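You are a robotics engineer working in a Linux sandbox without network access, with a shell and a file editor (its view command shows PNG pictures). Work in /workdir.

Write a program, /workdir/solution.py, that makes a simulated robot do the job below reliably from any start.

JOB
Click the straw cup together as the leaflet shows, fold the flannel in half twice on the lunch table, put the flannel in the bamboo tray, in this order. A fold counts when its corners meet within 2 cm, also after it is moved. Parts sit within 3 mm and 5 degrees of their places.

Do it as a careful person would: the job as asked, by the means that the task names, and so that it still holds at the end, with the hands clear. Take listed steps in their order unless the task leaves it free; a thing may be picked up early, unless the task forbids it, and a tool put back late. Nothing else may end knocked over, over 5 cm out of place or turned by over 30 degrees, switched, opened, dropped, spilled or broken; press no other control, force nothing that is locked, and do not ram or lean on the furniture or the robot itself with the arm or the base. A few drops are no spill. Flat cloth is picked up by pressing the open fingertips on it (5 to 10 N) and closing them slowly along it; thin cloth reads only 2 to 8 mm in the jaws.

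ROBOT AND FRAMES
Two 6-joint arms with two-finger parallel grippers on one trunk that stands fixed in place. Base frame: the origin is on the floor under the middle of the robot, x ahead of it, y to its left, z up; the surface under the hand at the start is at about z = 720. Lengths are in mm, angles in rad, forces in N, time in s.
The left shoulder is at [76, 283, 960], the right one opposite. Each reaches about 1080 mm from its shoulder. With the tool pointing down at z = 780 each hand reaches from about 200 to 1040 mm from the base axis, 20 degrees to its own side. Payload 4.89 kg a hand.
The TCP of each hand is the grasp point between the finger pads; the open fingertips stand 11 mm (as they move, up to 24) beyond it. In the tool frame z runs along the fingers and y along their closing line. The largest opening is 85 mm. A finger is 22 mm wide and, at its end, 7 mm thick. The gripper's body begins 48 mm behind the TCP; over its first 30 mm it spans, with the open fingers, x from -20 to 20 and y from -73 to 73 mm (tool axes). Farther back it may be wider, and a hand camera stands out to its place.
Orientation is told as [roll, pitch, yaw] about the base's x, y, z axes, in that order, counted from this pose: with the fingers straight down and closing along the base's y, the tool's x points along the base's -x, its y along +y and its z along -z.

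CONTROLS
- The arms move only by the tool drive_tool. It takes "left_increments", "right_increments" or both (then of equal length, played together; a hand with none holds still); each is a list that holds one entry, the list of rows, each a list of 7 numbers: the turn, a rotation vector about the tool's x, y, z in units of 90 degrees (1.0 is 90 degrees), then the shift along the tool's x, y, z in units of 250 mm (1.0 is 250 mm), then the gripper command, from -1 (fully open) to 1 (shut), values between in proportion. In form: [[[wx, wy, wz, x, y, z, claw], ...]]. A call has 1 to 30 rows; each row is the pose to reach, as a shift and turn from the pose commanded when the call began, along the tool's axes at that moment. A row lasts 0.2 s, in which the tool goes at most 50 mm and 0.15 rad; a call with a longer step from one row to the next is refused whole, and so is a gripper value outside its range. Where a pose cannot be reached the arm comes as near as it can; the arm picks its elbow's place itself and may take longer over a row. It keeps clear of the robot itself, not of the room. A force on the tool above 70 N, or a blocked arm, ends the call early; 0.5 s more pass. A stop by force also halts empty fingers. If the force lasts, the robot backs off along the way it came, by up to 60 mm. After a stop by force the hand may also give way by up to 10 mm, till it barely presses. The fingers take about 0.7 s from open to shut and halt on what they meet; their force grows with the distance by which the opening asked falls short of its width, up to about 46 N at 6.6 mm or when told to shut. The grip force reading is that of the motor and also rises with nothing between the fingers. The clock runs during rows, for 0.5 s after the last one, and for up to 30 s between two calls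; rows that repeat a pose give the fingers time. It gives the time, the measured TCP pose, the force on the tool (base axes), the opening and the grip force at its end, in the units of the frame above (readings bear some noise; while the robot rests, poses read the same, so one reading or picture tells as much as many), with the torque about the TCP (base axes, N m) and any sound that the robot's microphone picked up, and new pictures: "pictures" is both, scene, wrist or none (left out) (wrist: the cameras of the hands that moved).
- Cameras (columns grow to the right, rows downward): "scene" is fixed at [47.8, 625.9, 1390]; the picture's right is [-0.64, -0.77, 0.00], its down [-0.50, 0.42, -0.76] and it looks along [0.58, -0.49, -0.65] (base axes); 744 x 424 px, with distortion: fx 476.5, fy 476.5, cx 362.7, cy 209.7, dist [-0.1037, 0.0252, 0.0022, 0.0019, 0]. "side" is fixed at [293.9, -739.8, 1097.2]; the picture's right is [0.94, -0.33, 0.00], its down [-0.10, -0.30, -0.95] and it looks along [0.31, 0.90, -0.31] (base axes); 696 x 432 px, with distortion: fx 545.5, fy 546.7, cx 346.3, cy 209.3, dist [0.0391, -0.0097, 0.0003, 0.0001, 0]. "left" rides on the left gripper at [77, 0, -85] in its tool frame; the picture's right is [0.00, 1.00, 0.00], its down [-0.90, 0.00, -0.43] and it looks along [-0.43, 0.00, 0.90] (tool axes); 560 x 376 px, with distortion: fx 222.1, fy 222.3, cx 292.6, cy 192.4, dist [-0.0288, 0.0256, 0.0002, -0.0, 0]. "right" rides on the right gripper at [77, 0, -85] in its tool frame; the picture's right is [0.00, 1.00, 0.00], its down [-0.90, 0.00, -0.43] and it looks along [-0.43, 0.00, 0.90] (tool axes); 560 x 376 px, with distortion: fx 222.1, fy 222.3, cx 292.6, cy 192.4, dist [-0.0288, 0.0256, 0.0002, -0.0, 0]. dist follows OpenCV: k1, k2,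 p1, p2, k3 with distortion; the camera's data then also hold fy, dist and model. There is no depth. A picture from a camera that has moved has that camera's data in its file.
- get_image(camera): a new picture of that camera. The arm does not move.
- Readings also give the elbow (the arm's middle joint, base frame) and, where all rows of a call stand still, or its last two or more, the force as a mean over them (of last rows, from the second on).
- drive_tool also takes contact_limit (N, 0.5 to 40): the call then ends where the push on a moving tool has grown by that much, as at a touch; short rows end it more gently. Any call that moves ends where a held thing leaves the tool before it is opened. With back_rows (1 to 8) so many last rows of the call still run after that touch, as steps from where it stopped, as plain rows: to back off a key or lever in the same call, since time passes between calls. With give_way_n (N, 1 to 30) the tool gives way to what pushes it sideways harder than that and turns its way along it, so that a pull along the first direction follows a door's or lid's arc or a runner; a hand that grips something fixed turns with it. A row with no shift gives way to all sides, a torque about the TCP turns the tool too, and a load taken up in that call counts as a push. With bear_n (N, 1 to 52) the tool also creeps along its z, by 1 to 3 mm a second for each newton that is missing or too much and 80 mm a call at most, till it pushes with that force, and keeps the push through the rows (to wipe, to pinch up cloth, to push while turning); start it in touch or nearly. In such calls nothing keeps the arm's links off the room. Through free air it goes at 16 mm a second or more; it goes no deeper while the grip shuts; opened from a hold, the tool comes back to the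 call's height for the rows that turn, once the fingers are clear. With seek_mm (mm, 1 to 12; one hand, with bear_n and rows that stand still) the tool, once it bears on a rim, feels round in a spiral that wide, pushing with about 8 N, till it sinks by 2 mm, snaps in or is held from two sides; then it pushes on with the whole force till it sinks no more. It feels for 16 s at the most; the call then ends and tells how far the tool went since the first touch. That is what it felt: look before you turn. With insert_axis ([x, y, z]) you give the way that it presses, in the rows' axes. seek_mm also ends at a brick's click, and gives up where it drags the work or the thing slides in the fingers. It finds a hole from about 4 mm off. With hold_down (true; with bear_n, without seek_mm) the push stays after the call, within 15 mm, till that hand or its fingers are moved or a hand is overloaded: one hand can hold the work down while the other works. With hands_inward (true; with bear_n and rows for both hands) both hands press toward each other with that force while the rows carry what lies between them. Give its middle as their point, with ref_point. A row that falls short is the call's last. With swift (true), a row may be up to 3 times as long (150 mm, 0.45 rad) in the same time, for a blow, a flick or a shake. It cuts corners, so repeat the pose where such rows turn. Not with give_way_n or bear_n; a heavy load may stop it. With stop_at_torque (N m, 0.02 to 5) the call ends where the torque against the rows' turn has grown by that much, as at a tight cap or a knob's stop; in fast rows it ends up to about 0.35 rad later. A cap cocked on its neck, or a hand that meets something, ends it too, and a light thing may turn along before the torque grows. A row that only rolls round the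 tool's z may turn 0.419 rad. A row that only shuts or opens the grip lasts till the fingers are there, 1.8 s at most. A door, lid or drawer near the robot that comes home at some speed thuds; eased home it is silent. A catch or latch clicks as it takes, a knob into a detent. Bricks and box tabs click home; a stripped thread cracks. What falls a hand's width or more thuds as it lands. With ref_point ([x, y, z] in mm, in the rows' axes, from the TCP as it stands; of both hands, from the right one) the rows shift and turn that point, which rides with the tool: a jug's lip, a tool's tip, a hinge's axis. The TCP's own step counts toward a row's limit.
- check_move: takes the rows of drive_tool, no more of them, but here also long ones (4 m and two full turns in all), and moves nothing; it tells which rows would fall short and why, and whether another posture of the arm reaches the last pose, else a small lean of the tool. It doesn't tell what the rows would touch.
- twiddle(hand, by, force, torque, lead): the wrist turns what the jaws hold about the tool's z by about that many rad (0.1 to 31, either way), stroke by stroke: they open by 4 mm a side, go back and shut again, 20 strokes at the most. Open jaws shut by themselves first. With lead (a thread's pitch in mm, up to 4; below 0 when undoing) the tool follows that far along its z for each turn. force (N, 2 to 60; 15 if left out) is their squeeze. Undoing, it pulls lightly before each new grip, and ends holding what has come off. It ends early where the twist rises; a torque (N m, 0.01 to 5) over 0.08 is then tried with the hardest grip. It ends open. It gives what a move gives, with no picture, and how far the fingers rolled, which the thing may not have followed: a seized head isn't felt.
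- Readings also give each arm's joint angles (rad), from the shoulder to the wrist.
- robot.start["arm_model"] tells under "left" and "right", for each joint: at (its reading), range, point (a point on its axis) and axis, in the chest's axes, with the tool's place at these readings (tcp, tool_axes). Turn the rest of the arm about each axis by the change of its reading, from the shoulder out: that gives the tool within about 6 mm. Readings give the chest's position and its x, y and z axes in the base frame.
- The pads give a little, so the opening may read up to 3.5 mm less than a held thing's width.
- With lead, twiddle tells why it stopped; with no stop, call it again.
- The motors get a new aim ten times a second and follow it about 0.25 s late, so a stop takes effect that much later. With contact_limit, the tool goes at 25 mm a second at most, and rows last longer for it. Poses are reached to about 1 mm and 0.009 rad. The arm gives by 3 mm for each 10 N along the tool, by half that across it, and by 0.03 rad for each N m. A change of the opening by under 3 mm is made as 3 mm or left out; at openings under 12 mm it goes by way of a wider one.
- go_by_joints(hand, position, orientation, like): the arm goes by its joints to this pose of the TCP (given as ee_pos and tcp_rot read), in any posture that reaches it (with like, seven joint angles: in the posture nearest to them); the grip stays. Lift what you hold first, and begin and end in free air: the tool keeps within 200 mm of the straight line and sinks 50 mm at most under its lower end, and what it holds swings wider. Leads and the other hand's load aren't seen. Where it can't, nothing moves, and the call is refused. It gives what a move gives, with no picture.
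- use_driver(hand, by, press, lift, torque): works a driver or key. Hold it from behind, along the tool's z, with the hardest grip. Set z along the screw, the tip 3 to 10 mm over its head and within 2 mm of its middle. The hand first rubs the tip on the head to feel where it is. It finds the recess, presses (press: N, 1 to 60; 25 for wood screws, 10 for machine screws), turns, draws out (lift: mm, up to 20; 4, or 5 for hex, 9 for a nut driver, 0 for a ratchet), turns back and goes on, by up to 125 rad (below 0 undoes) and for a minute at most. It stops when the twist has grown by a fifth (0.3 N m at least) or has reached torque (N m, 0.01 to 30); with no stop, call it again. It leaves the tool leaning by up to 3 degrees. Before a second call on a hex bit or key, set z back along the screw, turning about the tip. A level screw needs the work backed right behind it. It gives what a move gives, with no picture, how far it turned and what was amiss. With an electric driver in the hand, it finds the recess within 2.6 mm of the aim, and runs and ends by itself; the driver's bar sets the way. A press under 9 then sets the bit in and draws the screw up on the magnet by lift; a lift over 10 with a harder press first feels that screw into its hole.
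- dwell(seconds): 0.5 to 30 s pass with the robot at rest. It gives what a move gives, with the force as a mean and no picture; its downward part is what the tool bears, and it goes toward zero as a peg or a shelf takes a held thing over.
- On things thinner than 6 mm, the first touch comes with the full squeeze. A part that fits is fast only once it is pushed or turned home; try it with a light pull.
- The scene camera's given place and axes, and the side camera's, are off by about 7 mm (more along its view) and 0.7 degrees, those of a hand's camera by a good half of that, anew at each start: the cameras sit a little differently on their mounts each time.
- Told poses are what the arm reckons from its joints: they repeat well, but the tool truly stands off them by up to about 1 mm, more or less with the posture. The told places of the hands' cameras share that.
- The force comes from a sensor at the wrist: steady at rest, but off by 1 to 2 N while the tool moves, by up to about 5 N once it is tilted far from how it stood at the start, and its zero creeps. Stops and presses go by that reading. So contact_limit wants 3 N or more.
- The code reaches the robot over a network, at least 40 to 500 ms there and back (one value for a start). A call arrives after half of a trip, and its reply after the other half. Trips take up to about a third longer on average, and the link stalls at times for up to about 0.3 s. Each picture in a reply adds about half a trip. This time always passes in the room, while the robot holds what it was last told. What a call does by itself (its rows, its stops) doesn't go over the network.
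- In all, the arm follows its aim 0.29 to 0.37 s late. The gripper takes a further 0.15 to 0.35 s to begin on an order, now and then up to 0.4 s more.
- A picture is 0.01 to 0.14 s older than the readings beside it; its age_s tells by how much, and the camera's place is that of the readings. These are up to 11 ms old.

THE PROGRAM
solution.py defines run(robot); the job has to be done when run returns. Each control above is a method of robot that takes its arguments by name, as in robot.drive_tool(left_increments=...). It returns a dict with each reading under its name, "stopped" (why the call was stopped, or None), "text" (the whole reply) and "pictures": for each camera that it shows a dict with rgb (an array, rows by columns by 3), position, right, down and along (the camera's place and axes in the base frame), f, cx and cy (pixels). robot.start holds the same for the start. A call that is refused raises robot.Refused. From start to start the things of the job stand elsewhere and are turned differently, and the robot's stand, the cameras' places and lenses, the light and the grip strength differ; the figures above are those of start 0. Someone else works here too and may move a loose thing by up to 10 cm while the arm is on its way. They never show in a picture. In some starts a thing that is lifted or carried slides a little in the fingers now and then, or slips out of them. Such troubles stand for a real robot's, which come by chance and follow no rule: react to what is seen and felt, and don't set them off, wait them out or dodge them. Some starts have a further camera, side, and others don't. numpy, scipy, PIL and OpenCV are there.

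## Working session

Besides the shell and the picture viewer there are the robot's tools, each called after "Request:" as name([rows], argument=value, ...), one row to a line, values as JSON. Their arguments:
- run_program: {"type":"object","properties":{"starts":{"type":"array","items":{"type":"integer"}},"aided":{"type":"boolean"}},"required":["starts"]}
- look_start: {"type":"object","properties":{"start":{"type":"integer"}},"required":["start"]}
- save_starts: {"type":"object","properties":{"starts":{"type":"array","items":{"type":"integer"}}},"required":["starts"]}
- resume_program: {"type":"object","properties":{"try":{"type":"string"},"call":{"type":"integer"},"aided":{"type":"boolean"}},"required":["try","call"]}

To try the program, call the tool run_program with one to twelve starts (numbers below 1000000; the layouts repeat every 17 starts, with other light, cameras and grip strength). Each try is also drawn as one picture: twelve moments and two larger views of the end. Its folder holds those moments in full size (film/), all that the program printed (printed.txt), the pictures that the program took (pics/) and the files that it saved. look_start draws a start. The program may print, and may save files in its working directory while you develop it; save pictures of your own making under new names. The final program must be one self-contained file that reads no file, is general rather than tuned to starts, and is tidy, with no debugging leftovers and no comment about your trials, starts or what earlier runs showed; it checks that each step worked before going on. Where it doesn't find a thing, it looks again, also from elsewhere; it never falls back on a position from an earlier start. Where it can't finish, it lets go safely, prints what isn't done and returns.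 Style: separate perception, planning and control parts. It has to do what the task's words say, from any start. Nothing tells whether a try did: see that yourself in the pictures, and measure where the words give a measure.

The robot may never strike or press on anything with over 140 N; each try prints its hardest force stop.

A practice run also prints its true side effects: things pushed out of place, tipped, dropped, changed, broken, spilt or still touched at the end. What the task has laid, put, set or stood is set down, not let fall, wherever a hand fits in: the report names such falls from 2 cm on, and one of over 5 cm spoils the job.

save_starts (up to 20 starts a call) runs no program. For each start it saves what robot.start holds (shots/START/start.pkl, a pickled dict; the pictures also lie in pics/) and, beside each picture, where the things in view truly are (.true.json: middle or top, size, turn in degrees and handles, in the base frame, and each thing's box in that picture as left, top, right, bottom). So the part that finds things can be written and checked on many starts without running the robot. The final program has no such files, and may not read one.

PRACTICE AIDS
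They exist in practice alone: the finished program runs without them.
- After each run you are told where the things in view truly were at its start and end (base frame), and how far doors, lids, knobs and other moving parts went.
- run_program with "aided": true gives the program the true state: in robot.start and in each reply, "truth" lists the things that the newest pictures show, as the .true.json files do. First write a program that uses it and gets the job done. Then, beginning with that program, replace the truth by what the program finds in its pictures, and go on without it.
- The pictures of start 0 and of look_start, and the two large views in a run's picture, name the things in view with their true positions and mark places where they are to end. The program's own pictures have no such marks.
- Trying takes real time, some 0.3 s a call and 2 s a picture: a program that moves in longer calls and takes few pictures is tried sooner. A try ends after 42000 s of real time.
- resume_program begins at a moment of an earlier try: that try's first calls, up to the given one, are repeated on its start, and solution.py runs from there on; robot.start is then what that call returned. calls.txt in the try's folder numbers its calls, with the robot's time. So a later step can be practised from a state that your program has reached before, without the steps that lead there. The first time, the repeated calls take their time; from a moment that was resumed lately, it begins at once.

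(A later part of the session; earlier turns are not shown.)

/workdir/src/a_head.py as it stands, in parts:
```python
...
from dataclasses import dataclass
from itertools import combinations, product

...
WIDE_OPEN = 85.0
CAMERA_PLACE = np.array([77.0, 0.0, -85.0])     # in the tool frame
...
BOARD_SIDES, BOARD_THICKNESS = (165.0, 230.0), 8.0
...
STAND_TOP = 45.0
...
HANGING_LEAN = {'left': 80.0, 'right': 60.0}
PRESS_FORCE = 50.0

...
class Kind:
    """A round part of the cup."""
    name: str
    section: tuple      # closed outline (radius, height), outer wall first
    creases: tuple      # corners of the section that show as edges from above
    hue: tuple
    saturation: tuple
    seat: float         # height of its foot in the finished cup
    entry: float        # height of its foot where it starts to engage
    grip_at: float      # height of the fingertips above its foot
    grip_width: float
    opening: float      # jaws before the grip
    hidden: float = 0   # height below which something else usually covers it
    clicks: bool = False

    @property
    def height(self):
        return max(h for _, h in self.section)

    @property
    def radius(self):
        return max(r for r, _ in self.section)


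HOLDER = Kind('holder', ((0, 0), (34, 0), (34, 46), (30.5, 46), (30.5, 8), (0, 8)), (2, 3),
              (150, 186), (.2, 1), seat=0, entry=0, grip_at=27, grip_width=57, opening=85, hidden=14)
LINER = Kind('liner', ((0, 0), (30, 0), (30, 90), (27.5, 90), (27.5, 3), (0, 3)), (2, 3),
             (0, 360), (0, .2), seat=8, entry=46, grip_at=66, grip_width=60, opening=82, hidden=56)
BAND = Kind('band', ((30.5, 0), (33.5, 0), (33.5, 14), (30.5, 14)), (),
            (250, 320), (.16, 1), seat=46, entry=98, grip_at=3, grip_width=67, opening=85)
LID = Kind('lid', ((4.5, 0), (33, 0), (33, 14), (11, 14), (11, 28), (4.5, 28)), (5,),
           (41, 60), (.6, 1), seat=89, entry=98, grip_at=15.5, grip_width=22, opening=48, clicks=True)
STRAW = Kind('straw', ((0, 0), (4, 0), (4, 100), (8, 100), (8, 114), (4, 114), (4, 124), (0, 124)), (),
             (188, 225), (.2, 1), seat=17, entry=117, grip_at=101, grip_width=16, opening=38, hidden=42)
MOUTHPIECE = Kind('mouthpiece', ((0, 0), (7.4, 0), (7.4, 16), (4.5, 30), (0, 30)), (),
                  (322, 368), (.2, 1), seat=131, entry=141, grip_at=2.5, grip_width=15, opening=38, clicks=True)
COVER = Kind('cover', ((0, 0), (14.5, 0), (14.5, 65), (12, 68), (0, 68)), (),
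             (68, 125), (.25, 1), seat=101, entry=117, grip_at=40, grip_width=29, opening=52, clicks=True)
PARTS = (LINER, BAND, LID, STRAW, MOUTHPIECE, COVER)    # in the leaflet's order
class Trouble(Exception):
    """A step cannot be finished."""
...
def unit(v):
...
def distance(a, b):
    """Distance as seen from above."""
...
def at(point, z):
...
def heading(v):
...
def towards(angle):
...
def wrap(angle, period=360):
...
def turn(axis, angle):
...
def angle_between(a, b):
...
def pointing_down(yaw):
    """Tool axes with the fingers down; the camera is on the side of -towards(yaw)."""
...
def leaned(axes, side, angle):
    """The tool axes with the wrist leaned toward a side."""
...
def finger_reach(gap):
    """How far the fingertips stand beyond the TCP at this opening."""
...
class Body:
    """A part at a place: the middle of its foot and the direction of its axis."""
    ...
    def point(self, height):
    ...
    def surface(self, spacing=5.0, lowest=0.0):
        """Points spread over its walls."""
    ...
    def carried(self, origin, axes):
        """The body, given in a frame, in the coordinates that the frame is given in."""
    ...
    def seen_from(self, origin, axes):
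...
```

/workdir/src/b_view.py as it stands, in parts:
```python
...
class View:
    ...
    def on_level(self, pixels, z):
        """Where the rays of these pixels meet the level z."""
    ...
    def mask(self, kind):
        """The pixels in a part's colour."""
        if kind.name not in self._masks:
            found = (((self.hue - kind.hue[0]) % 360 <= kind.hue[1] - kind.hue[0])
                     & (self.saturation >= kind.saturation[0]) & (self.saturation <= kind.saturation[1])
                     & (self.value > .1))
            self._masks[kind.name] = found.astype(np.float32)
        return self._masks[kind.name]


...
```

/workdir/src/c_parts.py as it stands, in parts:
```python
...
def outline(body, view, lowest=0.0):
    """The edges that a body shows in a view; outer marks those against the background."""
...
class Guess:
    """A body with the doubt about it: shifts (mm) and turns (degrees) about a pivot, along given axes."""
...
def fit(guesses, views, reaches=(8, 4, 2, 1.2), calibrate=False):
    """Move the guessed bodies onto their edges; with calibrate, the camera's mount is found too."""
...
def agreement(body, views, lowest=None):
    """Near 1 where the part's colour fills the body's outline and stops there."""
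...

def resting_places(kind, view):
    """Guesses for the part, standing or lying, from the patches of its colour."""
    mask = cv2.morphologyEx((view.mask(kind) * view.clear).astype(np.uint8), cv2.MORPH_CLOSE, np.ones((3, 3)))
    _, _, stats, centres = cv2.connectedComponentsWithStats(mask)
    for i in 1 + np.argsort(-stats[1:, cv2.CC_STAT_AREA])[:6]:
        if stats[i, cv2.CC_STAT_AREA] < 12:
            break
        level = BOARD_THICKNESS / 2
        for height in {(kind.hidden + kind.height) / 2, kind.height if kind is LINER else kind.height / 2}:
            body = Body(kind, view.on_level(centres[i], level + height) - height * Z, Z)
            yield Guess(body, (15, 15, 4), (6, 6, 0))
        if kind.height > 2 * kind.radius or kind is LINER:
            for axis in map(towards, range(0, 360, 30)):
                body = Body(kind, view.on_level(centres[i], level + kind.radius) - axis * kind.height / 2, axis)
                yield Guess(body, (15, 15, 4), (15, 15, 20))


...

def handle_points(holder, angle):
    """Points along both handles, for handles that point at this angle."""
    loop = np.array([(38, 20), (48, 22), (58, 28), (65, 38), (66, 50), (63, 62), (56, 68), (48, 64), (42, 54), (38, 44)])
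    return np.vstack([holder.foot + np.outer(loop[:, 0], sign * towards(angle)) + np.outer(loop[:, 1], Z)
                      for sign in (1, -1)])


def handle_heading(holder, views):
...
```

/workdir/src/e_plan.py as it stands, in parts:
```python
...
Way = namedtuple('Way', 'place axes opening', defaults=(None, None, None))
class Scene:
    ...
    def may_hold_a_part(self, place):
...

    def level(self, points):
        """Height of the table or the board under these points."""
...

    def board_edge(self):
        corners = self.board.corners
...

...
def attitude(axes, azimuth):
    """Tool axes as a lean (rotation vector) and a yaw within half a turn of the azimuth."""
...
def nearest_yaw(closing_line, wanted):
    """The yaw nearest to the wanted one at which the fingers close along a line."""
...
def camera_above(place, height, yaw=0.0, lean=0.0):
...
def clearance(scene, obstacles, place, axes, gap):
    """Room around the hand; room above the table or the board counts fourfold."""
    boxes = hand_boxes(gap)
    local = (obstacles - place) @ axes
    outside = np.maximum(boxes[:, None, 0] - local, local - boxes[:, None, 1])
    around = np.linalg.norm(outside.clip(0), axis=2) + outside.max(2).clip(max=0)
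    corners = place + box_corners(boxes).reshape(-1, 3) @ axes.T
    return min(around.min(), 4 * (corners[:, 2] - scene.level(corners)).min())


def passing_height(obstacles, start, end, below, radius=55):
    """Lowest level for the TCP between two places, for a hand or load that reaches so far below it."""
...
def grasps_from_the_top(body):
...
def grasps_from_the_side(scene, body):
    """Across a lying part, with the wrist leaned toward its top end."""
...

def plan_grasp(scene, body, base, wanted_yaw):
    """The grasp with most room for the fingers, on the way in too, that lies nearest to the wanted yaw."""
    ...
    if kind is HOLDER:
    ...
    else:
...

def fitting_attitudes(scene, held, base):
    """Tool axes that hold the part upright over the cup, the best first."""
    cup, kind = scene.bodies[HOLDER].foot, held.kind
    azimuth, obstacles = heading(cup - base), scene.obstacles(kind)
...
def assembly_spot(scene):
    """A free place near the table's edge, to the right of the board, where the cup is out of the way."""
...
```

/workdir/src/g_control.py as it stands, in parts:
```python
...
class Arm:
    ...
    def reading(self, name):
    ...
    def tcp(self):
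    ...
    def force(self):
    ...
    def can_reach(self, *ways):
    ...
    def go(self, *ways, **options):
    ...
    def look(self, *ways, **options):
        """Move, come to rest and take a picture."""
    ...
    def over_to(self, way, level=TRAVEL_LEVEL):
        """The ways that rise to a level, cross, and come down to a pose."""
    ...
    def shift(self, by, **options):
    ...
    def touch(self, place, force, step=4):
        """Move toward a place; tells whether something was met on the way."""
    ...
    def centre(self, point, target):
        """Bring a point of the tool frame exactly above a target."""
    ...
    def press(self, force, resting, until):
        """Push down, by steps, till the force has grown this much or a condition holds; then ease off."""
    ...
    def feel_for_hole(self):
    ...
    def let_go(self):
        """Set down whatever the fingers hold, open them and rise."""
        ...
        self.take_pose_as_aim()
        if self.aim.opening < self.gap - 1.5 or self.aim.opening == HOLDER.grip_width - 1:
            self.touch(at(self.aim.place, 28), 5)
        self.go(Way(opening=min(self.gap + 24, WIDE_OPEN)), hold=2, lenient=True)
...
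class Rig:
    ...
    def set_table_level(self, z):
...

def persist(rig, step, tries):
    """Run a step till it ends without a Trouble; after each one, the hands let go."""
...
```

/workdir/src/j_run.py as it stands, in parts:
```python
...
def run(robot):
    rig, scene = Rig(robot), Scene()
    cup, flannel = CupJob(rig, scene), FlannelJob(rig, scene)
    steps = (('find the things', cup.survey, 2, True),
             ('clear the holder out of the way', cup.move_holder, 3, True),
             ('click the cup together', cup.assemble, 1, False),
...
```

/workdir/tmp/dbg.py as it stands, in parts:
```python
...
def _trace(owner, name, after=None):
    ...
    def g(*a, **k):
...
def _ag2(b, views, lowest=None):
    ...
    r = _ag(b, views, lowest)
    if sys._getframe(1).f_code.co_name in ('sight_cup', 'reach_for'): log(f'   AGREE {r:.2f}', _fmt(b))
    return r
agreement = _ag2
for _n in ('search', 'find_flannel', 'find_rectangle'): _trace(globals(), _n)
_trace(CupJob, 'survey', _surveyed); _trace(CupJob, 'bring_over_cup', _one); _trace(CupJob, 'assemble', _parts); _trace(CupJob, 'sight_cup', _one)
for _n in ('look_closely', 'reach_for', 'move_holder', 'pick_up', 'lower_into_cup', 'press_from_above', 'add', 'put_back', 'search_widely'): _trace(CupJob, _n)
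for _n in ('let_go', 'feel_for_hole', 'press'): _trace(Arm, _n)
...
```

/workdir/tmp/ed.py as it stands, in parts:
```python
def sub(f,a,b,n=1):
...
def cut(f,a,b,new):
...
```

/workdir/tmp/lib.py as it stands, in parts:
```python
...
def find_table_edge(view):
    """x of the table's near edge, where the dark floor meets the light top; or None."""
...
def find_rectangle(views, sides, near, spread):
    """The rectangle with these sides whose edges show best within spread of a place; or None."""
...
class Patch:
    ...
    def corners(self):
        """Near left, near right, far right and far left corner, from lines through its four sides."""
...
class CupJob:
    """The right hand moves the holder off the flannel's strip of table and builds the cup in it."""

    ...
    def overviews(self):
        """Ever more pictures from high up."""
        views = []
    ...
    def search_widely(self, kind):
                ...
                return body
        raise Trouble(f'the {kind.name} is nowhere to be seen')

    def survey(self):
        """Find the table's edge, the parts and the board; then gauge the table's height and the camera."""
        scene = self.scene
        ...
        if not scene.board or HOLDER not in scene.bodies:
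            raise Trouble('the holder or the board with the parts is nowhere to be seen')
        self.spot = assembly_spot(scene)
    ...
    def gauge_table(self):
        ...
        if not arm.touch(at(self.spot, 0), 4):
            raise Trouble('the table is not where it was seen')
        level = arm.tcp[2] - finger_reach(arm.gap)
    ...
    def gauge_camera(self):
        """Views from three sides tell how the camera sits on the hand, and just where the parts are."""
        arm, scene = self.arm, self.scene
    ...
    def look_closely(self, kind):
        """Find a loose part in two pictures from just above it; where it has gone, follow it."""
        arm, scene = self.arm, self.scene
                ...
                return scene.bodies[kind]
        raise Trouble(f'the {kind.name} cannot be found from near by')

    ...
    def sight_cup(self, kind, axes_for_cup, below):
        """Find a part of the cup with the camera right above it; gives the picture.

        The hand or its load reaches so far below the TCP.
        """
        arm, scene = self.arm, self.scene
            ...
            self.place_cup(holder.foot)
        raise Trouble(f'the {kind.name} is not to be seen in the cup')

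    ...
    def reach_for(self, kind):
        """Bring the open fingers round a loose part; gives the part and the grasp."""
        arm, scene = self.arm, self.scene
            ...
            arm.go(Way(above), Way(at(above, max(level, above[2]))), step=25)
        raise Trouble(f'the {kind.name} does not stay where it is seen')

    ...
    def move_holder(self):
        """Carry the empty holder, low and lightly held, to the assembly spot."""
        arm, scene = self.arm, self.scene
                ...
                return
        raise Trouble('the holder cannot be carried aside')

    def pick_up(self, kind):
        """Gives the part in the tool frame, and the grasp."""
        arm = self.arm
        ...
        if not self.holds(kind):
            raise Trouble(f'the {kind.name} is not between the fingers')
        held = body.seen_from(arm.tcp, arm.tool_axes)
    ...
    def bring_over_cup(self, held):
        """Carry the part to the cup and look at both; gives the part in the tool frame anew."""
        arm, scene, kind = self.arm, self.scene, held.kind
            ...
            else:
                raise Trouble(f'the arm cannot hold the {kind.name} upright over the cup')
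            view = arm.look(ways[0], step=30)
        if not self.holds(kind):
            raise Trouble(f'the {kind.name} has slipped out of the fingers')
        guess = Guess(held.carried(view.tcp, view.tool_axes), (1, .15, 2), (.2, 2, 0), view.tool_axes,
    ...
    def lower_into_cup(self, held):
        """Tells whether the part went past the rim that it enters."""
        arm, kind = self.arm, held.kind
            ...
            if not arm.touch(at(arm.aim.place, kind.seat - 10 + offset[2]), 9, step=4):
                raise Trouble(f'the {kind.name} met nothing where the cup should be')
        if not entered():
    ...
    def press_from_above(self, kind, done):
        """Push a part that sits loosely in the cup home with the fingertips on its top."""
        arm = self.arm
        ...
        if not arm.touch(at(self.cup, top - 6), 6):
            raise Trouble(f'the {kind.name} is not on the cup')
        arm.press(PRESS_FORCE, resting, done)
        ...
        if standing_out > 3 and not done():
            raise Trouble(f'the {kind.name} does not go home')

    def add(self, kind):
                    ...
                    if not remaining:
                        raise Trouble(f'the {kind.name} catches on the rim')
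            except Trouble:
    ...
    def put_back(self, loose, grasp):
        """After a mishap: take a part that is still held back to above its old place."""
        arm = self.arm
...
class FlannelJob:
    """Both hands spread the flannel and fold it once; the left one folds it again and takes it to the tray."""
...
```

```bash
cd /workdir && cat tmp/ed.py && cat > tmp/e1.py <<'E'
from ed import *
A='src/a_head.py'
sub(A,"""    hue: tuple
    saturation: tuple
""","""    colours: tuple      # ranges: least and most hue, least and most saturation
""")
sub(A,"(150, 186), (.2, 1), seat","((150, 186, .2, 1),), seat")
sub(A,"(0, 360), (0, .2), seat","((0, 360, 0, .2),), seat")
sub(A,"(250, 320), (.16, 1), seat","((250, 320, .16, 1),), seat")
sub(A,"           (41, 60), (.6, 1), seat=89,","           ((45, 66, .45, 1), (41, 66, .6, 1), (38, 66, .78, 1)),\n           seat=89,")
sub(A,"(188, 225), (.2, 1), seat","((188, 225, .2, 1),), seat")
sub(A,"(322, 368), (.2, 1), seat","((322, 368, .2, 1),), seat")
sub(A,"(68, 125), (.25, 1), seat","((68, 125, .25, 1),), seat")
sub(A,"PRESS_FORCE = 50.0","CLICK_FORCE, SEATING_FORCE, SIDEWAYS_FORCE = 52.0, 22.0, 14.0")
B='src/b_view.py'
cut(B,"            found = (((self.hue","        return self._masks[kind.name]","""            found = np.any([((self.hue - low) % 360 <= high - low) & (self.saturation >= pale) & (self.saturation <= full)
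                            for low, high, pale, full in kind.colours], 0)
            self._masks[kind.name] = (found & (self.value > .1)).astype(np.float32)
""")
C='src/c_parts.py'
cut(C,"def resting_places(","def handle_points(",'''def colour_patches(kind, view):
    """The middles of the largest patches in a part's colour."""
    mask = cv2.morphologyEx((view.mask(kind) * view.clear).astype(np.uint8), cv2.MORPH_CLOSE, np.ones((3, 3)))
    _, _, stats, centres = cv2.connectedComponentsWithStats(mask)
    areas = stats[1:, cv2.CC_STAT_AREA]
    return [centres[i + 1] for i in np.argsort(-areas)[:6] if areas[i] >= 12]


def standing_at(kind, view, pixel, level):
    heights = {(kind.hidden + kind.height) / 2, kind.height if kind is LINER else kind.height / 2}
    return [Body(kind, view.on_level(pixel, level + height) - height * Z, Z) for height in heights]


def lying_at(kind, view, pixel, level):
    if kind in (HOLDER, BAND, LID):
        return []
    middle = view.on_level(pixel, level + kind.radius)
    return [Body(kind, middle - axis * kind.height / 2, axis) for axis in map(towards, range(0, 360, 15))]


def best_fit(guesses, views, count):
    """The agreement and the body for the best of the most promising guesses."""
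    ranked = sorted(guesses, key=lambda guess: -agreement(guess.body, views, guess.lowest))
    bodies = [(fit([guess], views)[0], guess.lowest) for guess in ranked[:count]]
    return max([(agreement(body, views, lowest), body) for body, lowest in bodies] + [(0.0, None)], key=lambda pair: pair[0])


def search(kind, views, allowed, last_seen=None):
    """The place, among those allowed, at which the loose part best explains all views; or None."""
    bodies = [body for view in views for pixel in colour_patches(kind, view) for place in (standing_at, lying_at)
              for body in place(kind, view, pixel, BOARD_THICKNESS / 2) if allowed(body.middle)]
    bodies += [last_seen] if last_seen else []
    score, best = best_fit([Guess(b, (15, 15, 4), (6, 6, 0)) for b in bodies if not b.lying], views, 3)
    lying_score, lying = best_fit([Guess(b, (15, 15, 4), (8, 8, 20)) for b in bodies if b.lying], views, 3)
    if lying_score > .25:
        both_ways = [Body(kind, lying.middle + sign * lying.axis * (shift - kind.height / 2), sign * lying.axis)
                     for sign in (1, -1) for shift in (-.1 * kind.height, 0, .1 * kind.height)]
        lying_score, lying = best_fit([Guess(b, (15, 15, 4), (8, 8, 10)) for b in both_ways], views, 6)
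    if lying_score > score + .03:
        score, best = lying_score, lying
    return best if score > .4 else None


def search_seated(kind, views, allowed):
    """Like search, for a part that is in its seat in the cup."""
    guesses = [Guess(body, (15, 15, 0)) for view in views for pixel in colour_patches(kind, view)
               for body in standing_at(kind, view, pixel, kind.seat) if allowed(body.middle)]
    score, best = best_fit(guesses, views, 4)
    return best if score > .4 else None


def settled(body, level=None):
    """A guess that takes a nearly upright part to stand on the table or the board; the straw may lean in its stand."""
    if level is None and body.tilt < 5:
        level = min((0.0, BOARD_THICKNESS), key=lambda z: abs(z - body.foot[2]))
    if level is None or body.lying:
        return Guess(body, (10, 10, 3), (8, 8, 8))
    lean = 2 * (body.kind is STRAW)
    return Guess(Body(body.kind, at(body.point(body.kind.height * .7), level), Z), (10, 10, 0), (lean, lean, 0))


''')

P='src/e_plan.py'
cut(P,"    def level(self, points):","    def board_edge(",'''    def inset(self, points):
        """How far these points lie inside the board's outline."""
        local = (np.atleast_2d(points) - self.board.centre) @ turn(Z, self.board.heading)
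        return (np.array(BOARD_SIDES) / 2 - np.abs(local[:, :2])).min(1)

    def level(self, points):
        """Height of the table or the board under these points."""
        return BOARD_THICKNESS * (self.inset(points) > -3)

    def sure_level(self, body):
        """Height of what a part stands on, or None near the board's edge."""
        inset = self.inset(body.middle)[0]
        return BOARD_THICKNESS if inset > 18 else 0.0 if inset < -18 - body.kind.radius else None

    def move_board(self, board):
        if self.stand is not None:
            spin = turn(Z, wrap(board.heading - self.board.heading, 180))
            self.stand = at(board.centre + spin @ (self.stand - self.board.centre), 0)
        self.board = board

    def place_cup(self, place):
        for kind in [HOLDER] + self.in_cup:
            self.bodies[kind] = Body(kind, at(place, kind.seat), Z)

''')
sub(P,'''    @property
    def cup_top(self):''','''    @property
    def cup(self):
        return self.bodies[HOLDER].foot

    @property
    def cup_face(self):
        """The part by which the cup is best known from above."""
        return next((kind for kind in (LID, LINER) if kind in self.in_cup), HOLDER)

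    @property
    def cup_top(self):''')
cut(P,"def plan_grasp(","def fitting_attitudes(",'''def grasps_across(scene, body):
    """Straight down on a lying part, only to move it."""
    kind = body.kind
    width = 8 if kind is STRAW else kind.grip_width
    spots = [body.point(share * kind.height) for share in ((.2, .35, .5, .65) if kind is STRAW else (.5,))]
    return [Way(at(spot, max(scene.level(spot)[0] + 2, spot[2] - 10) + finger_reach(width)),
                pointing_down(heading(body.axis) + flip), width + play)
            for spot, flip, play in product(spots, (180, 0), (18, 11))]


def plan_grasp(scene, body, base, wanted_yaw):
    """The grasp with most room for the hand, on the way in too, that lies nearest to the wanted yaw."""
    kind, azimuth = body.kind, heading(body.foot - base)
    obstacles = scene.obstacles(kind)
    if body.surface()[:, 2].min() < BOARD_THICKNESS / 2:
        obstacles = np.vstack([obstacles, scene.board_edge()])
    obstacles = obstacles[np.linalg.norm(obstacles - body.middle, axis=1) < 280]

    def room(grasp):
        return min(clearance(scene, obstacles, grasp.place - grasp.axes[:, 2] * back, grasp.axes, gap)
                   for back, gap in [(0, min(kind.grip_width, grasp.opening - 11))]
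                   + [(back, grasp.opening) for back in (0, 25, 50, 100)])

    def merit(grasp):
        askew = abs(grasp.axes[:, 1] @ (towards(scene.handles) if kind is HOLDER else body.axis))
        return (min(room(grasp), 5 if body.lying else 12) - 15 * askew
                - .004 * abs(attitude(grasp.axes, azimuth)[1] - wanted_yaw))

    def best(grasps):
        return max((g for g in grasps if abs(attitude(g.axes, azimuth)[1] - azimuth) < 160), key=merit)

    if not body.lying:
        return best(g for g in grasps_from_the_top(body)
                    if kind is not HOLDER or abs(g.axes[:, 1] @ towards(scene.handles)) < .2)
    direct, across = best(grasps_from_the_side(scene, body)), best(grasps_across(scene, body))
    return across if room(direct) < min(1, room(across) - 2) else direct


''')
sub(P,"    cup, kind = scene.bodies[HOLDER].foot, held.kind","    cup, kind = scene.cup, held.kind")
sub(P,"""    outside = np.maximum(boxes[:, None, 0] - local, local - boxes[:, None, 1])
    around = np.linalg.norm(outside.clip(0), axis=2) + outside.max(2).clip(max=0)
""","""    local = local[((local > boxes[:, 0].min(0) - 15) & (local < boxes[:, 1].max(0) + 15)).all(1)]
    outside = np.maximum(boxes[:, None, 0] - local, local - boxes[:, None, 1])
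    around = np.linalg.norm(outside.clip(0), axis=2) + outside.max(2).clip(max=0)
""")
sub(P,"return min(around.min(), 4","return min(around.min(initial=15), 4")

G='src/g_control.py'
sub(G,'''    @property
    def yaw(self):''','''    @property
    def laden(self):
        return self.gap > 1.5 and self.reading('grip_force') > 4

    @property
    def yaw(self):''')
sub(G,"        if self.aim.opening < self.gap - 1.5 or self.aim.opening == HOLDER.grip_width - 1:\n","        if self.laden:\n")
E
python3 tmp/e1.py
cat > src/h_cup.py <<'E'
# ---------------------------------------------------------------------------
# The job: the cup
# ---------------------------------------------------------------------------

class Lookout:
    """The right hand's camera keeps the scene up to date."""

    POSTS = ((600, -210, 0, 0), (600, -210, 0, 25), (520, -480, 0, 15), (650, -50, 30, 10), (600, -350, -70, 10))

    def __init__(self, rig, scene):
        self.rig, self.arm, self.scene = rig, rig.right, scene
        self.ruled_out = {kind: [] for kind in (HOLDER,) + PARTS}

    def overviews(self):
        """Ever more pictures from high up."""
        views = []
        for x, y, yaw, lean in self.POSTS:
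            way = Way(np.array([x, y, 335.0]), leaned(pointing_down(yaw), towards(yaw), lean))
            views.append(self.arm.look(*self.arm.over_to(way)))
            yield views

    def views_around(self, middle, height):
        arm = self.arm
        return [arm.look(*arm.over_to(camera_above(middle, height, heading(middle - arm.base) + yaw, 10)
                                      ._replace(opening=WIDE_OPEN), height - 90))
                for yaw in (-90, 0, 90)]

    def search(self, kind, views):
        scene = self.scene
        if kind is HOLDER and scene.in_cup:
            face = search_seated(scene.cup_face, views, scene.may_hold_a_part)
            return face and Body(HOLDER, at(face.foot, 0), Z)
        return search(kind, views, lambda place: scene.may_hold_a_part(place)
                      and all(distance(place, other) > 20 for other in self.ruled_out[kind]), scene.bodies.get(kind))

    def search_widely(self, kind):
        for views in self.overviews():
            body = self.search(kind, views[-1:])
            if body:
                return body
        raise Trouble(f'the {kind.name} is nowhere to be seen')

    def survey(self):
        """Find the table's edge, the parts and the board; then gauge the table's height and the camera."""
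        scene = self.scene
        for views in self.overviews():
            scene.edge = scene.edge or find_table_edge(views[-1])
            if scene.edge and len(views) > 1:
                found = {kind: scene.bodies.get(kind) or self.search(kind, views[-2:]) for kind in self.ruled_out}
                scene.bodies = {kind: body for kind, body in found.items() if body}
                if len(scene.bodies) > 3:
                    middle = np.median([body.foot for body in scene.bodies.values()], 0)
                    scene.board = find_rectangle(views, BOARD_SIDES, at(middle, BOARD_THICKNESS), 130)
                if scene.board and len(scene.bodies) == len(found):
                    break
        if not scene.board or HOLDER not in scene.bodies:
            raise Trouble('the holder or the board with the parts is nowhere to be seen')
        self.gauge_table()
        self.gauge_camera()

    def gauge_table(self):
        arm, spot = self.arm, assembly_spot(self.scene)
        arm.go(*arm.over_to(Way(at(spot, 50), pointing_down(0), 14)))
        if not arm.touch(at(spot, 0), 4):
            raise Trouble('the table is not where it was seen')
        level = arm.tcp[2] - finger_reach(arm.gap)
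        if abs(level) > 2.5:
            self.rig.set_table_level(level)

    def gauge_camera(self):
        """Views from three sides tell how the camera sits on the hand, and just where the parts are."""
        scene = self.scene
        views = self.views_around(np.mean([body.foot for body in scene.bodies.values()], 0), 275)
        seen = (search(kind, views, lambda place: distance(place, body.middle) < 130, body)
                for kind, body in scene.bodies.items())
        self.note_board(views)
        guesses = [settled(body, scene.sure_level(body)) for body in seen if body]
        if len(guesses) < 3:
            raise Trouble('too few parts are seen from near by')
        scene.bodies.update({body.kind: body for body in fit(guesses, views, calibrate=True)})
        scene.handles = handle_heading(scene.bodies[HOLDER], views)
        self.note_board(views)

    def note_board(self, views):
        scene = self.scene
        scene.move_board(find_rectangle(views, BOARD_SIDES, scene.board.centre, 110) or scene.board)
        straw = scene.bodies.get(STRAW)
        if straw and straw.tilt < 20 and STRAW not in scene.in_cup:
            scene.stand = at(straw.point(STAND_TOP - BOARD_THICKNESS), 0)

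    def take_stock(self):
        """After things have moved: find the cup, the loose parts and the board anew."""
        scene = self.scene
        views = self.views_around((2 * scene.board.centre + scene.cup) / 3, 330)
        for kind in self.ruled_out:
            if kind not in scene.in_cup:
                body = self.search(kind, views)
                if body or kind is HOLDER:
                    scene.bodies[kind] = body or self.search_widely(kind)
                else:
                    scene.bodies.pop(kind, None)
        scene.handles = handle_heading(scene.bodies[HOLDER], views)
        if scene.in_cup:
            scene.place_cup(scene.cup)
        self.note_board(views)

    def look_closely(self, kind):
        """Find a loose part in two pictures from just above it; where it has gone, follow it."""
        arm, scene = self.arm, self.scene
        for _ in range(4):
            if kind not in scene.bodies:
                scene.bodies[kind] = self.search_widely(kind)
            body = scene.bodies[kind]
            grasp = plan_grasp(scene, body, arm.base, arm.yaw)
            axes = pointing_down(attitude(grasp.axes, heading(body.foot - arm.base))[1])
            aside = body.middle - axes @ CAMERA_PLACE
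            obstacles = scene.obstacles()
            level = max(passing_height(obstacles, aside, body.middle, 30), 90)
            crossing = max(level, passing_height(obstacles, arm.aim.place, aside, 45))
            views = [arm.look(*arm.over_to(Way(at(aside, level), axes, max(kind.opening, 60)), crossing)),
                     arm.look(Way(at(body.middle, level)))]
            found = search(kind, views, lambda place: distance(place, body.middle) < 40, body)
            if found and distance(found.middle, body.middle) < 20:
                scene.bodies[kind], = fit([settled(found)], views, (2, 1.2))
                if kind is HOLDER:
                    scene.handles = handle_heading(found, views)
                self.ruled_out[kind] = []
                return scene.bodies[kind]
            self.ruled_out[kind] = [] if found else [body.middle]
            self.take_stock()
        raise Trouble(f'the {kind.name} cannot be found from near by')

    def is_still_there(self, body):
        view = self.arm.look()
        seen, = fit([Guess(body, (3, 3, 0), (1, 1, 1))], [view], (4, 2, 1.2))
        return distance(seen.middle, body.middle) < 3 and agreement(seen, [view]) > .3

    def sight_cup(self, kind, axes_for_cup, below):
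        """Find a part of the cup with the camera right above it; gives the picture.

        The hand or its load reaches so far below the TCP.
        """
        arm, scene = self.arm, self.scene
        lowest = kind.grip_at - 2 if kind is STRAW else kind.hidden
        for _ in range(3):
            axes = axes_for_cup()
            obstacles = scene.obstacles()
            place = scene.cup - axes @ CAMERA_PLACE
            level = max(scene.cup_top + 18 + below, passing_height(obstacles, place, scene.cup, below + 6))
            crossing = max(level, passing_height(obstacles, arm.aim.place, place, below + 6))
            view = arm.look(*arm.over_to(Way(at(place, level), axes), crossing), step=30)
            body, = fit([Guess(scene.bodies[kind], (8, 8, 0), lowest=lowest)], [view], (4, 2, 1.2))
            if agreement(body, [view], lowest) > .3 and distance(body.foot, scene.cup) < 5:
                scene.place_cup(body.foot)
                return view
            scene.place_cup((self.search(HOLDER, [view]) or self.search_widely(HOLDER)).foot)
            scene.handles = handle_heading(scene.bodies[HOLDER], [view])
        raise Trouble(f'the {kind.name} is not to be seen in the cup')

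    def check_cup(self, kind):
        self.arm.go(Way(opening=WIDE_OPEN))
        self.sight_cup(kind, lambda: pointing_down(self.arm.yaw), 24)


class CupJob:
    """The right hand moves the holder off the flannel's strip of table and builds the cup in it."""

    MATE = {LINER: HOLDER, BAND: LINER, LID: LINER, STRAW: LID, MOUTHPIECE: STRAW, COVER: LID}

    def __init__(self, rig, scene, lookout):
        self.rig, self.arm, self.scene, self.lookout = rig, rig.right, scene, lookout

    def reach_for(self, kind):
        """Bring the open fingers round a loose part; gives the part and the grasp."""
        arm, scene = self.arm, self.scene
        for _ in range(3):
            body = self.lookout.look_closely(kind)
            grasp = plan_grasp(scene, body, arm.base, arm.yaw)
            level = max(arm.aim.place[2], grasp.place[2] + 30) + (50 if body.tilt > 5 else 0)
            above = grasp.place + grasp.axes[:, 2] * (level - grasp.place[2]) / grasp.axes[2, 2]
            arm.go(*arm.over_to(grasp._replace(place=above), level), step=30)
            if not arm.touch(grasp.place, 6, step=5) and self.lookout.is_still_there(body):
                return body, grasp
            arm.go(Way(above), step=25)
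            self.lookout.take_stock()
        raise Trouble(f'the {kind.name} does not stay where it is seen')

    def holds(self, kind):
        return abs(self.arm.gap - kind.grip_width) < 3

    def move_holder(self):
        """Carry the empty holder, low and lightly held, to the assembly spot."""
        arm, scene = self.arm, self.scene
        for _ in range(3):
            holder, grasp = self.reach_for(HOLDER)
            arm.go(Way(opening=HOLDER.grip_width + 6), hold=2, lenient=True)
            arm.go(Way(opening=HOLDER.grip_width - 1), hold=2, lenient=True)
            spot, obstacles, below = assembly_spot(scene), scene.obstacles(HOLDER), grasp.place[2] - holder.foot[2]
            corner = np.array([spot[0], holder.foot[1], 0])
            level = max(passing_height(obstacles, a, b, below) for a, b in ((holder.foot, corner), (corner, spot)))
            lengthwise = pointing_down(nearest_yaw(X, arm.yaw))
            arm.go(Way(at(holder.foot, level)), Way(at(corner, level)), Way(axes=lengthwise), Way(at(spot, level)),
                   Way(at(spot, below + 12)), step=35)
            arm.touch(at(spot, below - 1), 4, step=3)
            arm.go(Way(opening=WIDE_OPEN), lenient=True)
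            scene.bodies[HOLDER], scene.handles = Body(HOLDER, spot, Z), 90.0
            if distance(self.lookout.look_closely(HOLDER).foot, spot) < 60:
                return
        raise Trouble('the holder cannot be carried aside')

    def lay_aside(self, body):
        """Carry a held, lying part to where the holder first stood, and lay it with its top end toward the robot."""
        arm, scene = self.arm, self.scene
        spot, below = scene.free_spot, arm.aim.place[2] - scene.level(body.middle)[0]
        level = passing_height(scene.obstacles(body.kind), body.middle, spot, below + 6, radius=90)
        spin = np.clip(wrap(arm.yaw + 180 - heading(body.axis)), -130, 130) - arm.yaw
        arm.go(Way(at(arm.aim.place, level)), Way(at(spot, level)), Way(axes=turn(Z, spin) @ arm.aim.axes),
               Way(at(spot, below + 14)), step=30)
        arm.touch(at(spot, below - 3), 4, step=3)
        scene.bodies[body.kind] = Body(body.kind, spot + turn(Z, spin) @ (body.foot - at(self.grasped_at, 0)),
                                       turn(Z, spin) @ body.axis)
        arm.go(Way(opening=min(arm.gap + 20, WIDE_OPEN)), hold=2, lenient=True)

    def pick_up(self, kind):
        """Gives the part in the tool frame, and the grasp."""
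        arm = self.arm
        for _ in range(3):
            body, grasp = self.reach_for(kind)
            arm.go(Way(opening=0), hold=1, lenient=True)
            held = body.seen_from(arm.tcp, arm.tool_axes)
            if arm.laden and body.lying and angle_between(grasp.axes[:, 2], -Z) < 1:
                self.lay_aside(body, held)
            elif self.holds(kind):
                axis = unit(held.axis * [1, 0, 1])
                return Body(kind, held.point(kind.grip_at) * [1, 0, 1] - axis * kind.grip_at, axis), grasp
            else:
                break
        raise Trouble(f'the {kind.name} is not between the fingers')

    def bring_over_cup(self, held):
        """Carry the part to the cup and look at both; gives the part in the tool frame anew."""
        arm, scene, kind = self.arm, self.scene, held.kind
        if angle_between(held.axis, -Z) < 30:
            view = self.lookout.sight_cup(self.MATE[kind], lambda: fitting_attitudes(scene, held, arm.base)[0],
                                          held.foot[2])
        else:
            level = scene.cup_top + 50 + kind.grip_at
            arm.go(Way(at(arm.aim.place, level)), step=25)
            for axes in fitting_attitudes(scene, held, arm.base):
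                ways = [Way(at(scene.cup, z) - axes @ held.foot, axes) for z in (level - kind.grip_at, kind.seat - 8)]
                if arm.can_reach(*ways):
                    break
            else:
                raise Trouble(f'the arm cannot hold the {kind.name} upright over the cup')
            view = arm.look(ways[0], step=30)
        if not self.holds(kind):
            raise Trouble(f'the {kind.name} has slipped out of the fingers')
        guess = Guess(held.carried(view.tcp, view.tool_axes), (1.5, .2, 2), (1 if kind is STRAW else .3, 2.5, 0),
                      view.tool_axes, pivot=kind.grip_at + 5, lowest=0)
        return fit([guess], [view], (4, 2, 1.2))[0].seen_from(view.tcp, view.tool_axes)

    def lower_into_cup(self, held):
        """Tells whether the part went past the rim that it enters."""
        arm, cup, kind = self.arm, self.scene.cup, held.kind
        axis = arm.aim.axes @ held.axis
        axes = turn(np.cross(axis, Z), angle_between(axis, Z)) @ arm.aim.axes
        offset = -axes @ held.foot

        def entered():
            return (arm.tcp + arm.tool_axes @ held.foot)[2] < kind.entry - min(.35 * (kind.entry - kind.seat), 8)

        arm.go(Way(at(cup + offset, arm.aim.place[2]), axes), Way(at(cup, self.scene.cup_top + 16) + offset), step=25)
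        if not arm.touch(at(cup, kind.entry + 3) + offset, 5, step=5):
            arm.centre(held.foot, cup)
            if not arm.touch(at(arm.aim.place, kind.seat - 12 + offset[2]), 9, step=4):
                raise Trouble(f'the {kind.name} met nothing where the cup should be')
        if not entered():
            arm.feel_for_hole()
            if entered():
                arm.touch(at(arm.aim.place, kind.seat - 12 + offset[2]), 9, step=4)
        if not self.holds(kind):
            raise Trouble(f'the {kind.name} has slipped out of the fingers')
        return entered()

    def press_from_above(self, kind, done):
        """Push a part that sits loosely in the cup home with the fingertips on its top."""
        arm, scene = self.arm, self.scene
        rim = max(r for r, h in kind.section if h == kind.height)
        gap = 2 * rim - 9 if rim > 20 else 0
        top = kind.seat + kind.height + finger_reach(gap)
        arm.go(*arm.over_to(Way(at(scene.cup, top + 22), pointing_down(nearest_yaw(towards(scene.handles + 90), 0)), gap),
                            top + 60), hold=1)
        resting = arm.force[2]
        if not arm.touch(at(scene.cup, top - 6), 6):
            raise Trouble(f'the {kind.name} is not on the cup')
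        arm.press(CLICK_FORCE if kind.clicks else SEATING_FORCE, resting, done)
        standing_out = arm.tcp[2] - top
        arm.shift(40 * Z)
        if standing_out > 3 and not done():
            raise Trouble(f'the {kind.name} does not go home')

    def insert(self, kind, clicked):
        """Fetch a part and push it into the cup; tells whether that has brought it home."""
        arm, scene = self.arm, self.scene
        if kind not in scene.bodies or scene.bodies[kind].lying:
            self.lookout.check_cup(self.MATE[kind])
        held, grasp = self.pick_up(kind)
        del scene.bodies[kind]
        try:
            for remaining in (2, 1, 0):
                held = self.bring_over_cup(held)
                resting = arm.force[2]
                if self.lower_into_cup(held):
                    break
                arm.shift(25 * Z, step=15)
                if not remaining:
                    raise Trouble(f'the {kind.name} catches on the rim')
        except Trouble:
            if self.holds(kind):
                self.put_back(kind, grasp)
            raise
        upright = angle_between(held.axis, -Z) < 30
        arm.press(SIDEWAYS_FORCE if not upright else CLICK_FORCE if kind.clicks else SEATING_FORCE, resting, clicked)
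        scene.in_cup.append(kind)
        scene.place_cup(scene.cup)
        arm.go(Way(opening=kind.opening), hold=1, lenient=True)
        away = -arm.aim.axes[:, 2] * (kind.height - kind.grip_at + 15 if upright else kind.radius + 25)
        arm.go(Way(arm.aim.place + away), Way(arm.aim.place + away + (0 if upright else 80) * Z), step=20)
        return clicked() or upright and not kind.clicks

    def put_back(self, kind, grasp):
        """After a mishap: take a part that is still held back to above its old place."""
        lift = STAND_TOP + 5 if kind is STRAW else 15
        self.arm.go(*self.arm.over_to(Way(grasp.place + lift * Z, grasp.axes), self.scene.cup_top + kind.grip_at + 50),
                    step=30, lenient=True)

    def add(self, kind):
        clicks = self.rig.clicks

        def clicked():
            return self.rig.clicks > clicks

        if kind in self.scene.in_cup or not self.insert(kind, clicked):
            self.press_from_above(kind, clicked)

    def clear_the_strip(self):
        persist(self.rig, self.move_holder, 5, self.lookout.take_stock)

    def assemble(self):
        for kind in PARTS:
            persist(self.rig, partial(self.add, kind), 6, self.lookout.take_stock)
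        self.lookout.check_cup(COVER)


E
cat > tmp/e2.py <<'E'
from ed import *
H='src/h_cup.py'
sub(H,"def lay_aside(self, body):","def lay_aside(self, body, held):")
sub(H,"""        scene.bodies[body.kind] = Body(body.kind, spot + turn(Z, spin) @ (body.foot - at(self.grasped_at, 0)),
                                       turn(Z, spin) @ body.axis)
""","""        scene.bodies[body.kind] = held.carried(arm.tcp, arm.tool_axes)
""")
sub('src/a_head.py',"from itertools","from functools import partial\nfrom itertools")
sub('src/e_plan.py','''    @property
    def cloth_line(self):''','''    @property
    def free_spot(self):
        """A place beside the board that is free once the holder has left it."""
        return np.array([self.edge + 210, self.board.corners[:, 1].max() + 100, 0])

    @property
    def cloth_line(self):''')
G='src/g_control.py'
s=open(G).read(); i=s.index('def persist(')
open(G,'w').write(s[:i]+'''def persist(rig, step, tries, recover=None):
    """Run a step till it ends without a Trouble; after each one the hands let go, and recover prepares the next try."""
    for attempt in range(tries):
        try:
            if attempt and recover:
                recover()
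            return step()
        except Trouble:
            for arm in (rig.left, rig.right):
                arm.let_go()
            if attempt == tries - 1:
                raise


''')
J='src/j_run.py'
sub(J,"    cup, flannel = CupJob(rig, scene), FlannelJob(rig, scene)","    lookout = Lookout(rig, scene)\n    cup, flannel = CupJob(rig, scene, lookout), FlannelJob(rig, scene)")
sub(J,"cup.survey","lookout.survey")
sub(J,"cup.move_holder, 3","cup.clear_the_strip, 1")
D='tmp/dbg.py'
sub(D,"_trace(CupJob, 'survey', _surveyed);","_trace(Lookout, 'survey', _surveyed); _trace(Lookout, 'take_stock', _surveyed);")
sub(D,"_trace(CupJob, 'sight_cup', _one)","_trace(Lookout, 'sight_cup', _one)\nfor _n in ('look_closely', 'search_widely'): _trace(Lookout, _n)")
sub(D,"('look_closely', 'reach_for', 'move_holder', 'pick_up', 'lower_into_cup', 'press_from_above', 'add', 'put_back', 'search_widely')","('reach_for', 'move_holder', 'pick_up', 'lower_into_cup', 'press_from_above', 'add', 'put_back', 'lay_aside')")
sub(D,"('sight_cup', 'reach_for'): log","('sight_cup', 'is_still_there'): log")
sub(D,"('search', 'find_flannel'","('search', 'search_seated', 'find_flannel'")
E
python3 tmp/e2.py && python3 tmp/build.py dbg && sed -n 1,60p tmp/mock.py | cut -c1-170
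```

```text
def sub(f,a,b,n=1):
    f='/workdir/'+f; s=open(f).read(); assert s.count(a)>=1,(f,a); assert n is None or s.count(a)==n,(f,a,s.count(a)); open(f,'w').write(s.replace(a,b))
def cut(f,a,b,new):
    f='/workdir/'+f; s=open(f).read(); i=s.index(a); j=s.index(b,i+1) if b else len(s); open(f,'w').write(s[:i]+new+s[j:])
1884 lines
import sys,pickle,json,os,types
sys.path.insert(0,'/workdir'); os.chdir('/tmp'); 
if os.path.exists('log.txt'): os.remove('log.txt')
import solution as S, numpy as np
from solution import *
s=int(sys.argv[1]); T=json.load(open(f'/workdir/shots/{s}/pics/000_scene.true.json')); T=T if isinstance(T,list) else T.get('things',T)
for c in('right','left'):
    U=json.load(open(f'/workdir/shots/{s}/pics/000_{c}.true.json')); T+=U if isinstance(U,list) else U.get('things',U)
tr=lambda n:next(t for t in T if n in t['name'])
W={}
for k in (HOLDER,)+PARTS:
    t=tr(S._TN[k.name]); ax=turn(towards(t['yaw']+90 if t['tilt']>50 else 90),t['tilt'])@Z; W[k]=Body(k,np.array(t['centre'])-720*Z-ax*(36 if k is HOLDER else k.height/2)
class Robot:
    class Refused(Exception): pass
    def __init__(r):
        r.start=pickle.load(open(f'/workdir/shots/{s}/start.pkl','rb')); r.d=dict(r.start); r.t=0; r.held=None; r.calls=0; r.pics=0
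        r.P={h:(np.array(r.d[h+'_ee_pos']),pointing_down(0)) for h in('left','right')}
    def check_move(r,**k): return {'text':'every row is in reach'}
    def drive_tool(r,left_increments=None,right_increments=None,contact_limit=None,pictures=None,**k):
        stop=None; r.calls+=1; r.pics+=bool(pictures)
        for h,rows in(('left',left_increments),('right',right_increments)):
            if rows is None: continue
            rows=np.array(rows[0]); assert 1<=len(rows)<=30; p,R=r.P[h]; q0,R0=p,R
            for w in rows:
                q=p+R@w[3:6]*250; Q=R@Rotation.from_rotvec(w[:3]*np.pi/2).as_matrix()
                assert np.linalg.norm(q-q0)<=50 and Rotation.from_matrix(R0.T@Q).magnitude()<=.15,(np.linalg.norm(q-q0),Rotation.from_matrix(R0.T@Q).magnitude()); q0,R0=q
            g=(1-rows[-1,6])*42.5; fn=[f.function for f in __import__('inspect').stack()]
            if contact_limit and 'reach_for' not in fn and contact_limit!=5: stop='touch'; q=q+Z*(24 if 'gauge_table' in fn else 9)*(contact_limit!=3)
            if h=='right' and 'fold' not in fn:
                if r.held is None and g<57:
                    for kk,b in W.items():
                        if distance(b.point(kk.grip_at+5),q)<22 and q[2]-720<b.point(kk.grip_at)[2]+32 and g<kk.grip_width and kk not in SC[0].in_cup and (kk is not HOLDE
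                if r.held:
                    W[r.held.kind]=r.held.carried(q-720*Z,Q)
                    if g>r.held.kind.grip_width+1: r.held=None
                    else: g=r.held.kind.grip_width
            elif g<1: g=5
            r.P[h]=q,Q; r.d[h+'_ee_pos']=q.round(1).tolist(); r.d[h+'_tcp_rot']=Rotation.from_matrix(Q@pointing_down(0)).as_euler('xyz').tolist(); r.d[h+'_finger_gap']=ro
        r.t+=.2*n+.8; r.d.update(stopped=stop,text='',time_s=round(r.t,1),pictures={'left':0,'right':0},heard='snap' if 'press' in fn else ''); return dict(r.d)
S.View=lambda shot,cam,th,tcp,ax,gap: types.SimpleNamespace(tcp=tcp,tool_axes=ax)
S.search=lambda k,v,al,last=None: W[k]
S.fit=lambda G,v,reaches=None,calibrate=False:[W[g.body.kind] for g in G]
S.agreement=lambda *a:.8
S.handle_heading=lambda h,v: tr('holder')['yaw'] if h.foot[1]>O[1]-300 else 90
O=np.array(tr('lunch')['top']); S.find_table_edge=lambda v:O[0]-405
def rect(c,y,sd): return Rectangle(np.array(c,float),y,np.array([c+a*sd[0]/2*towards(y)+b*sd[1]/2*towards(y+90) for a,b in((1,1),(-1,1),(-1,-1),(1,-1))]))
S.find_rectangle=lambda v,sd,n,sp: rect(at(tr('bamboo')['centre'],18),tr('bamboo')['yaw']%90,sd) if sd[0]==sd[1] else rect(at(tr('board')['centre'],8),(tr('board')['yaw']
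def poly(C):
    C=np.array(C,float); B=np.vstack([a+np.outer(np.arange(0,1,1/distance(a,b)),b-a) for a,b in zip(C,np.roll(C,-1,0))]); return Patch(np.c_[B,0*B[:,0]],True)
def ff(v,e,level=3):
    fn=[f.function for f in __import__('inspect').stack()]; o=O[:2]
    if 'put_in_tray' in fn:
        ff.n+=1
        if ff.n>1: return poly(rect(at(tr('bamboo')['centre'],0),tr('bamboo')['yaw'],(150,150)).corners[:,:2])
    if 'put_in_tray' in fn or 'fold_again' in fn: return poly(o+[[-305,105],[-305,-45],[-160,-45],[-160,105]])
    if 'fold_once' in fn: return poly(o+[[-305,105],[-305,-195],[-160,-195],[-160,105]])
    if 'corners_to_lift' in fn: return poly(o+[[-214,80],[-360,-50],[-280,-120],[-66,-136],[-80,-60]])
    if v.tool_axes is not None and ff.m==0: ff.m=1; return poly(o+[[-189,201],[-262,27],[-170,30],[21,126]])
    return poly(o+[[-301,84],[-265,-206],[13,-181],[-13,101]])
ff.n=ff.m=0; S.find_flannel=ff
```

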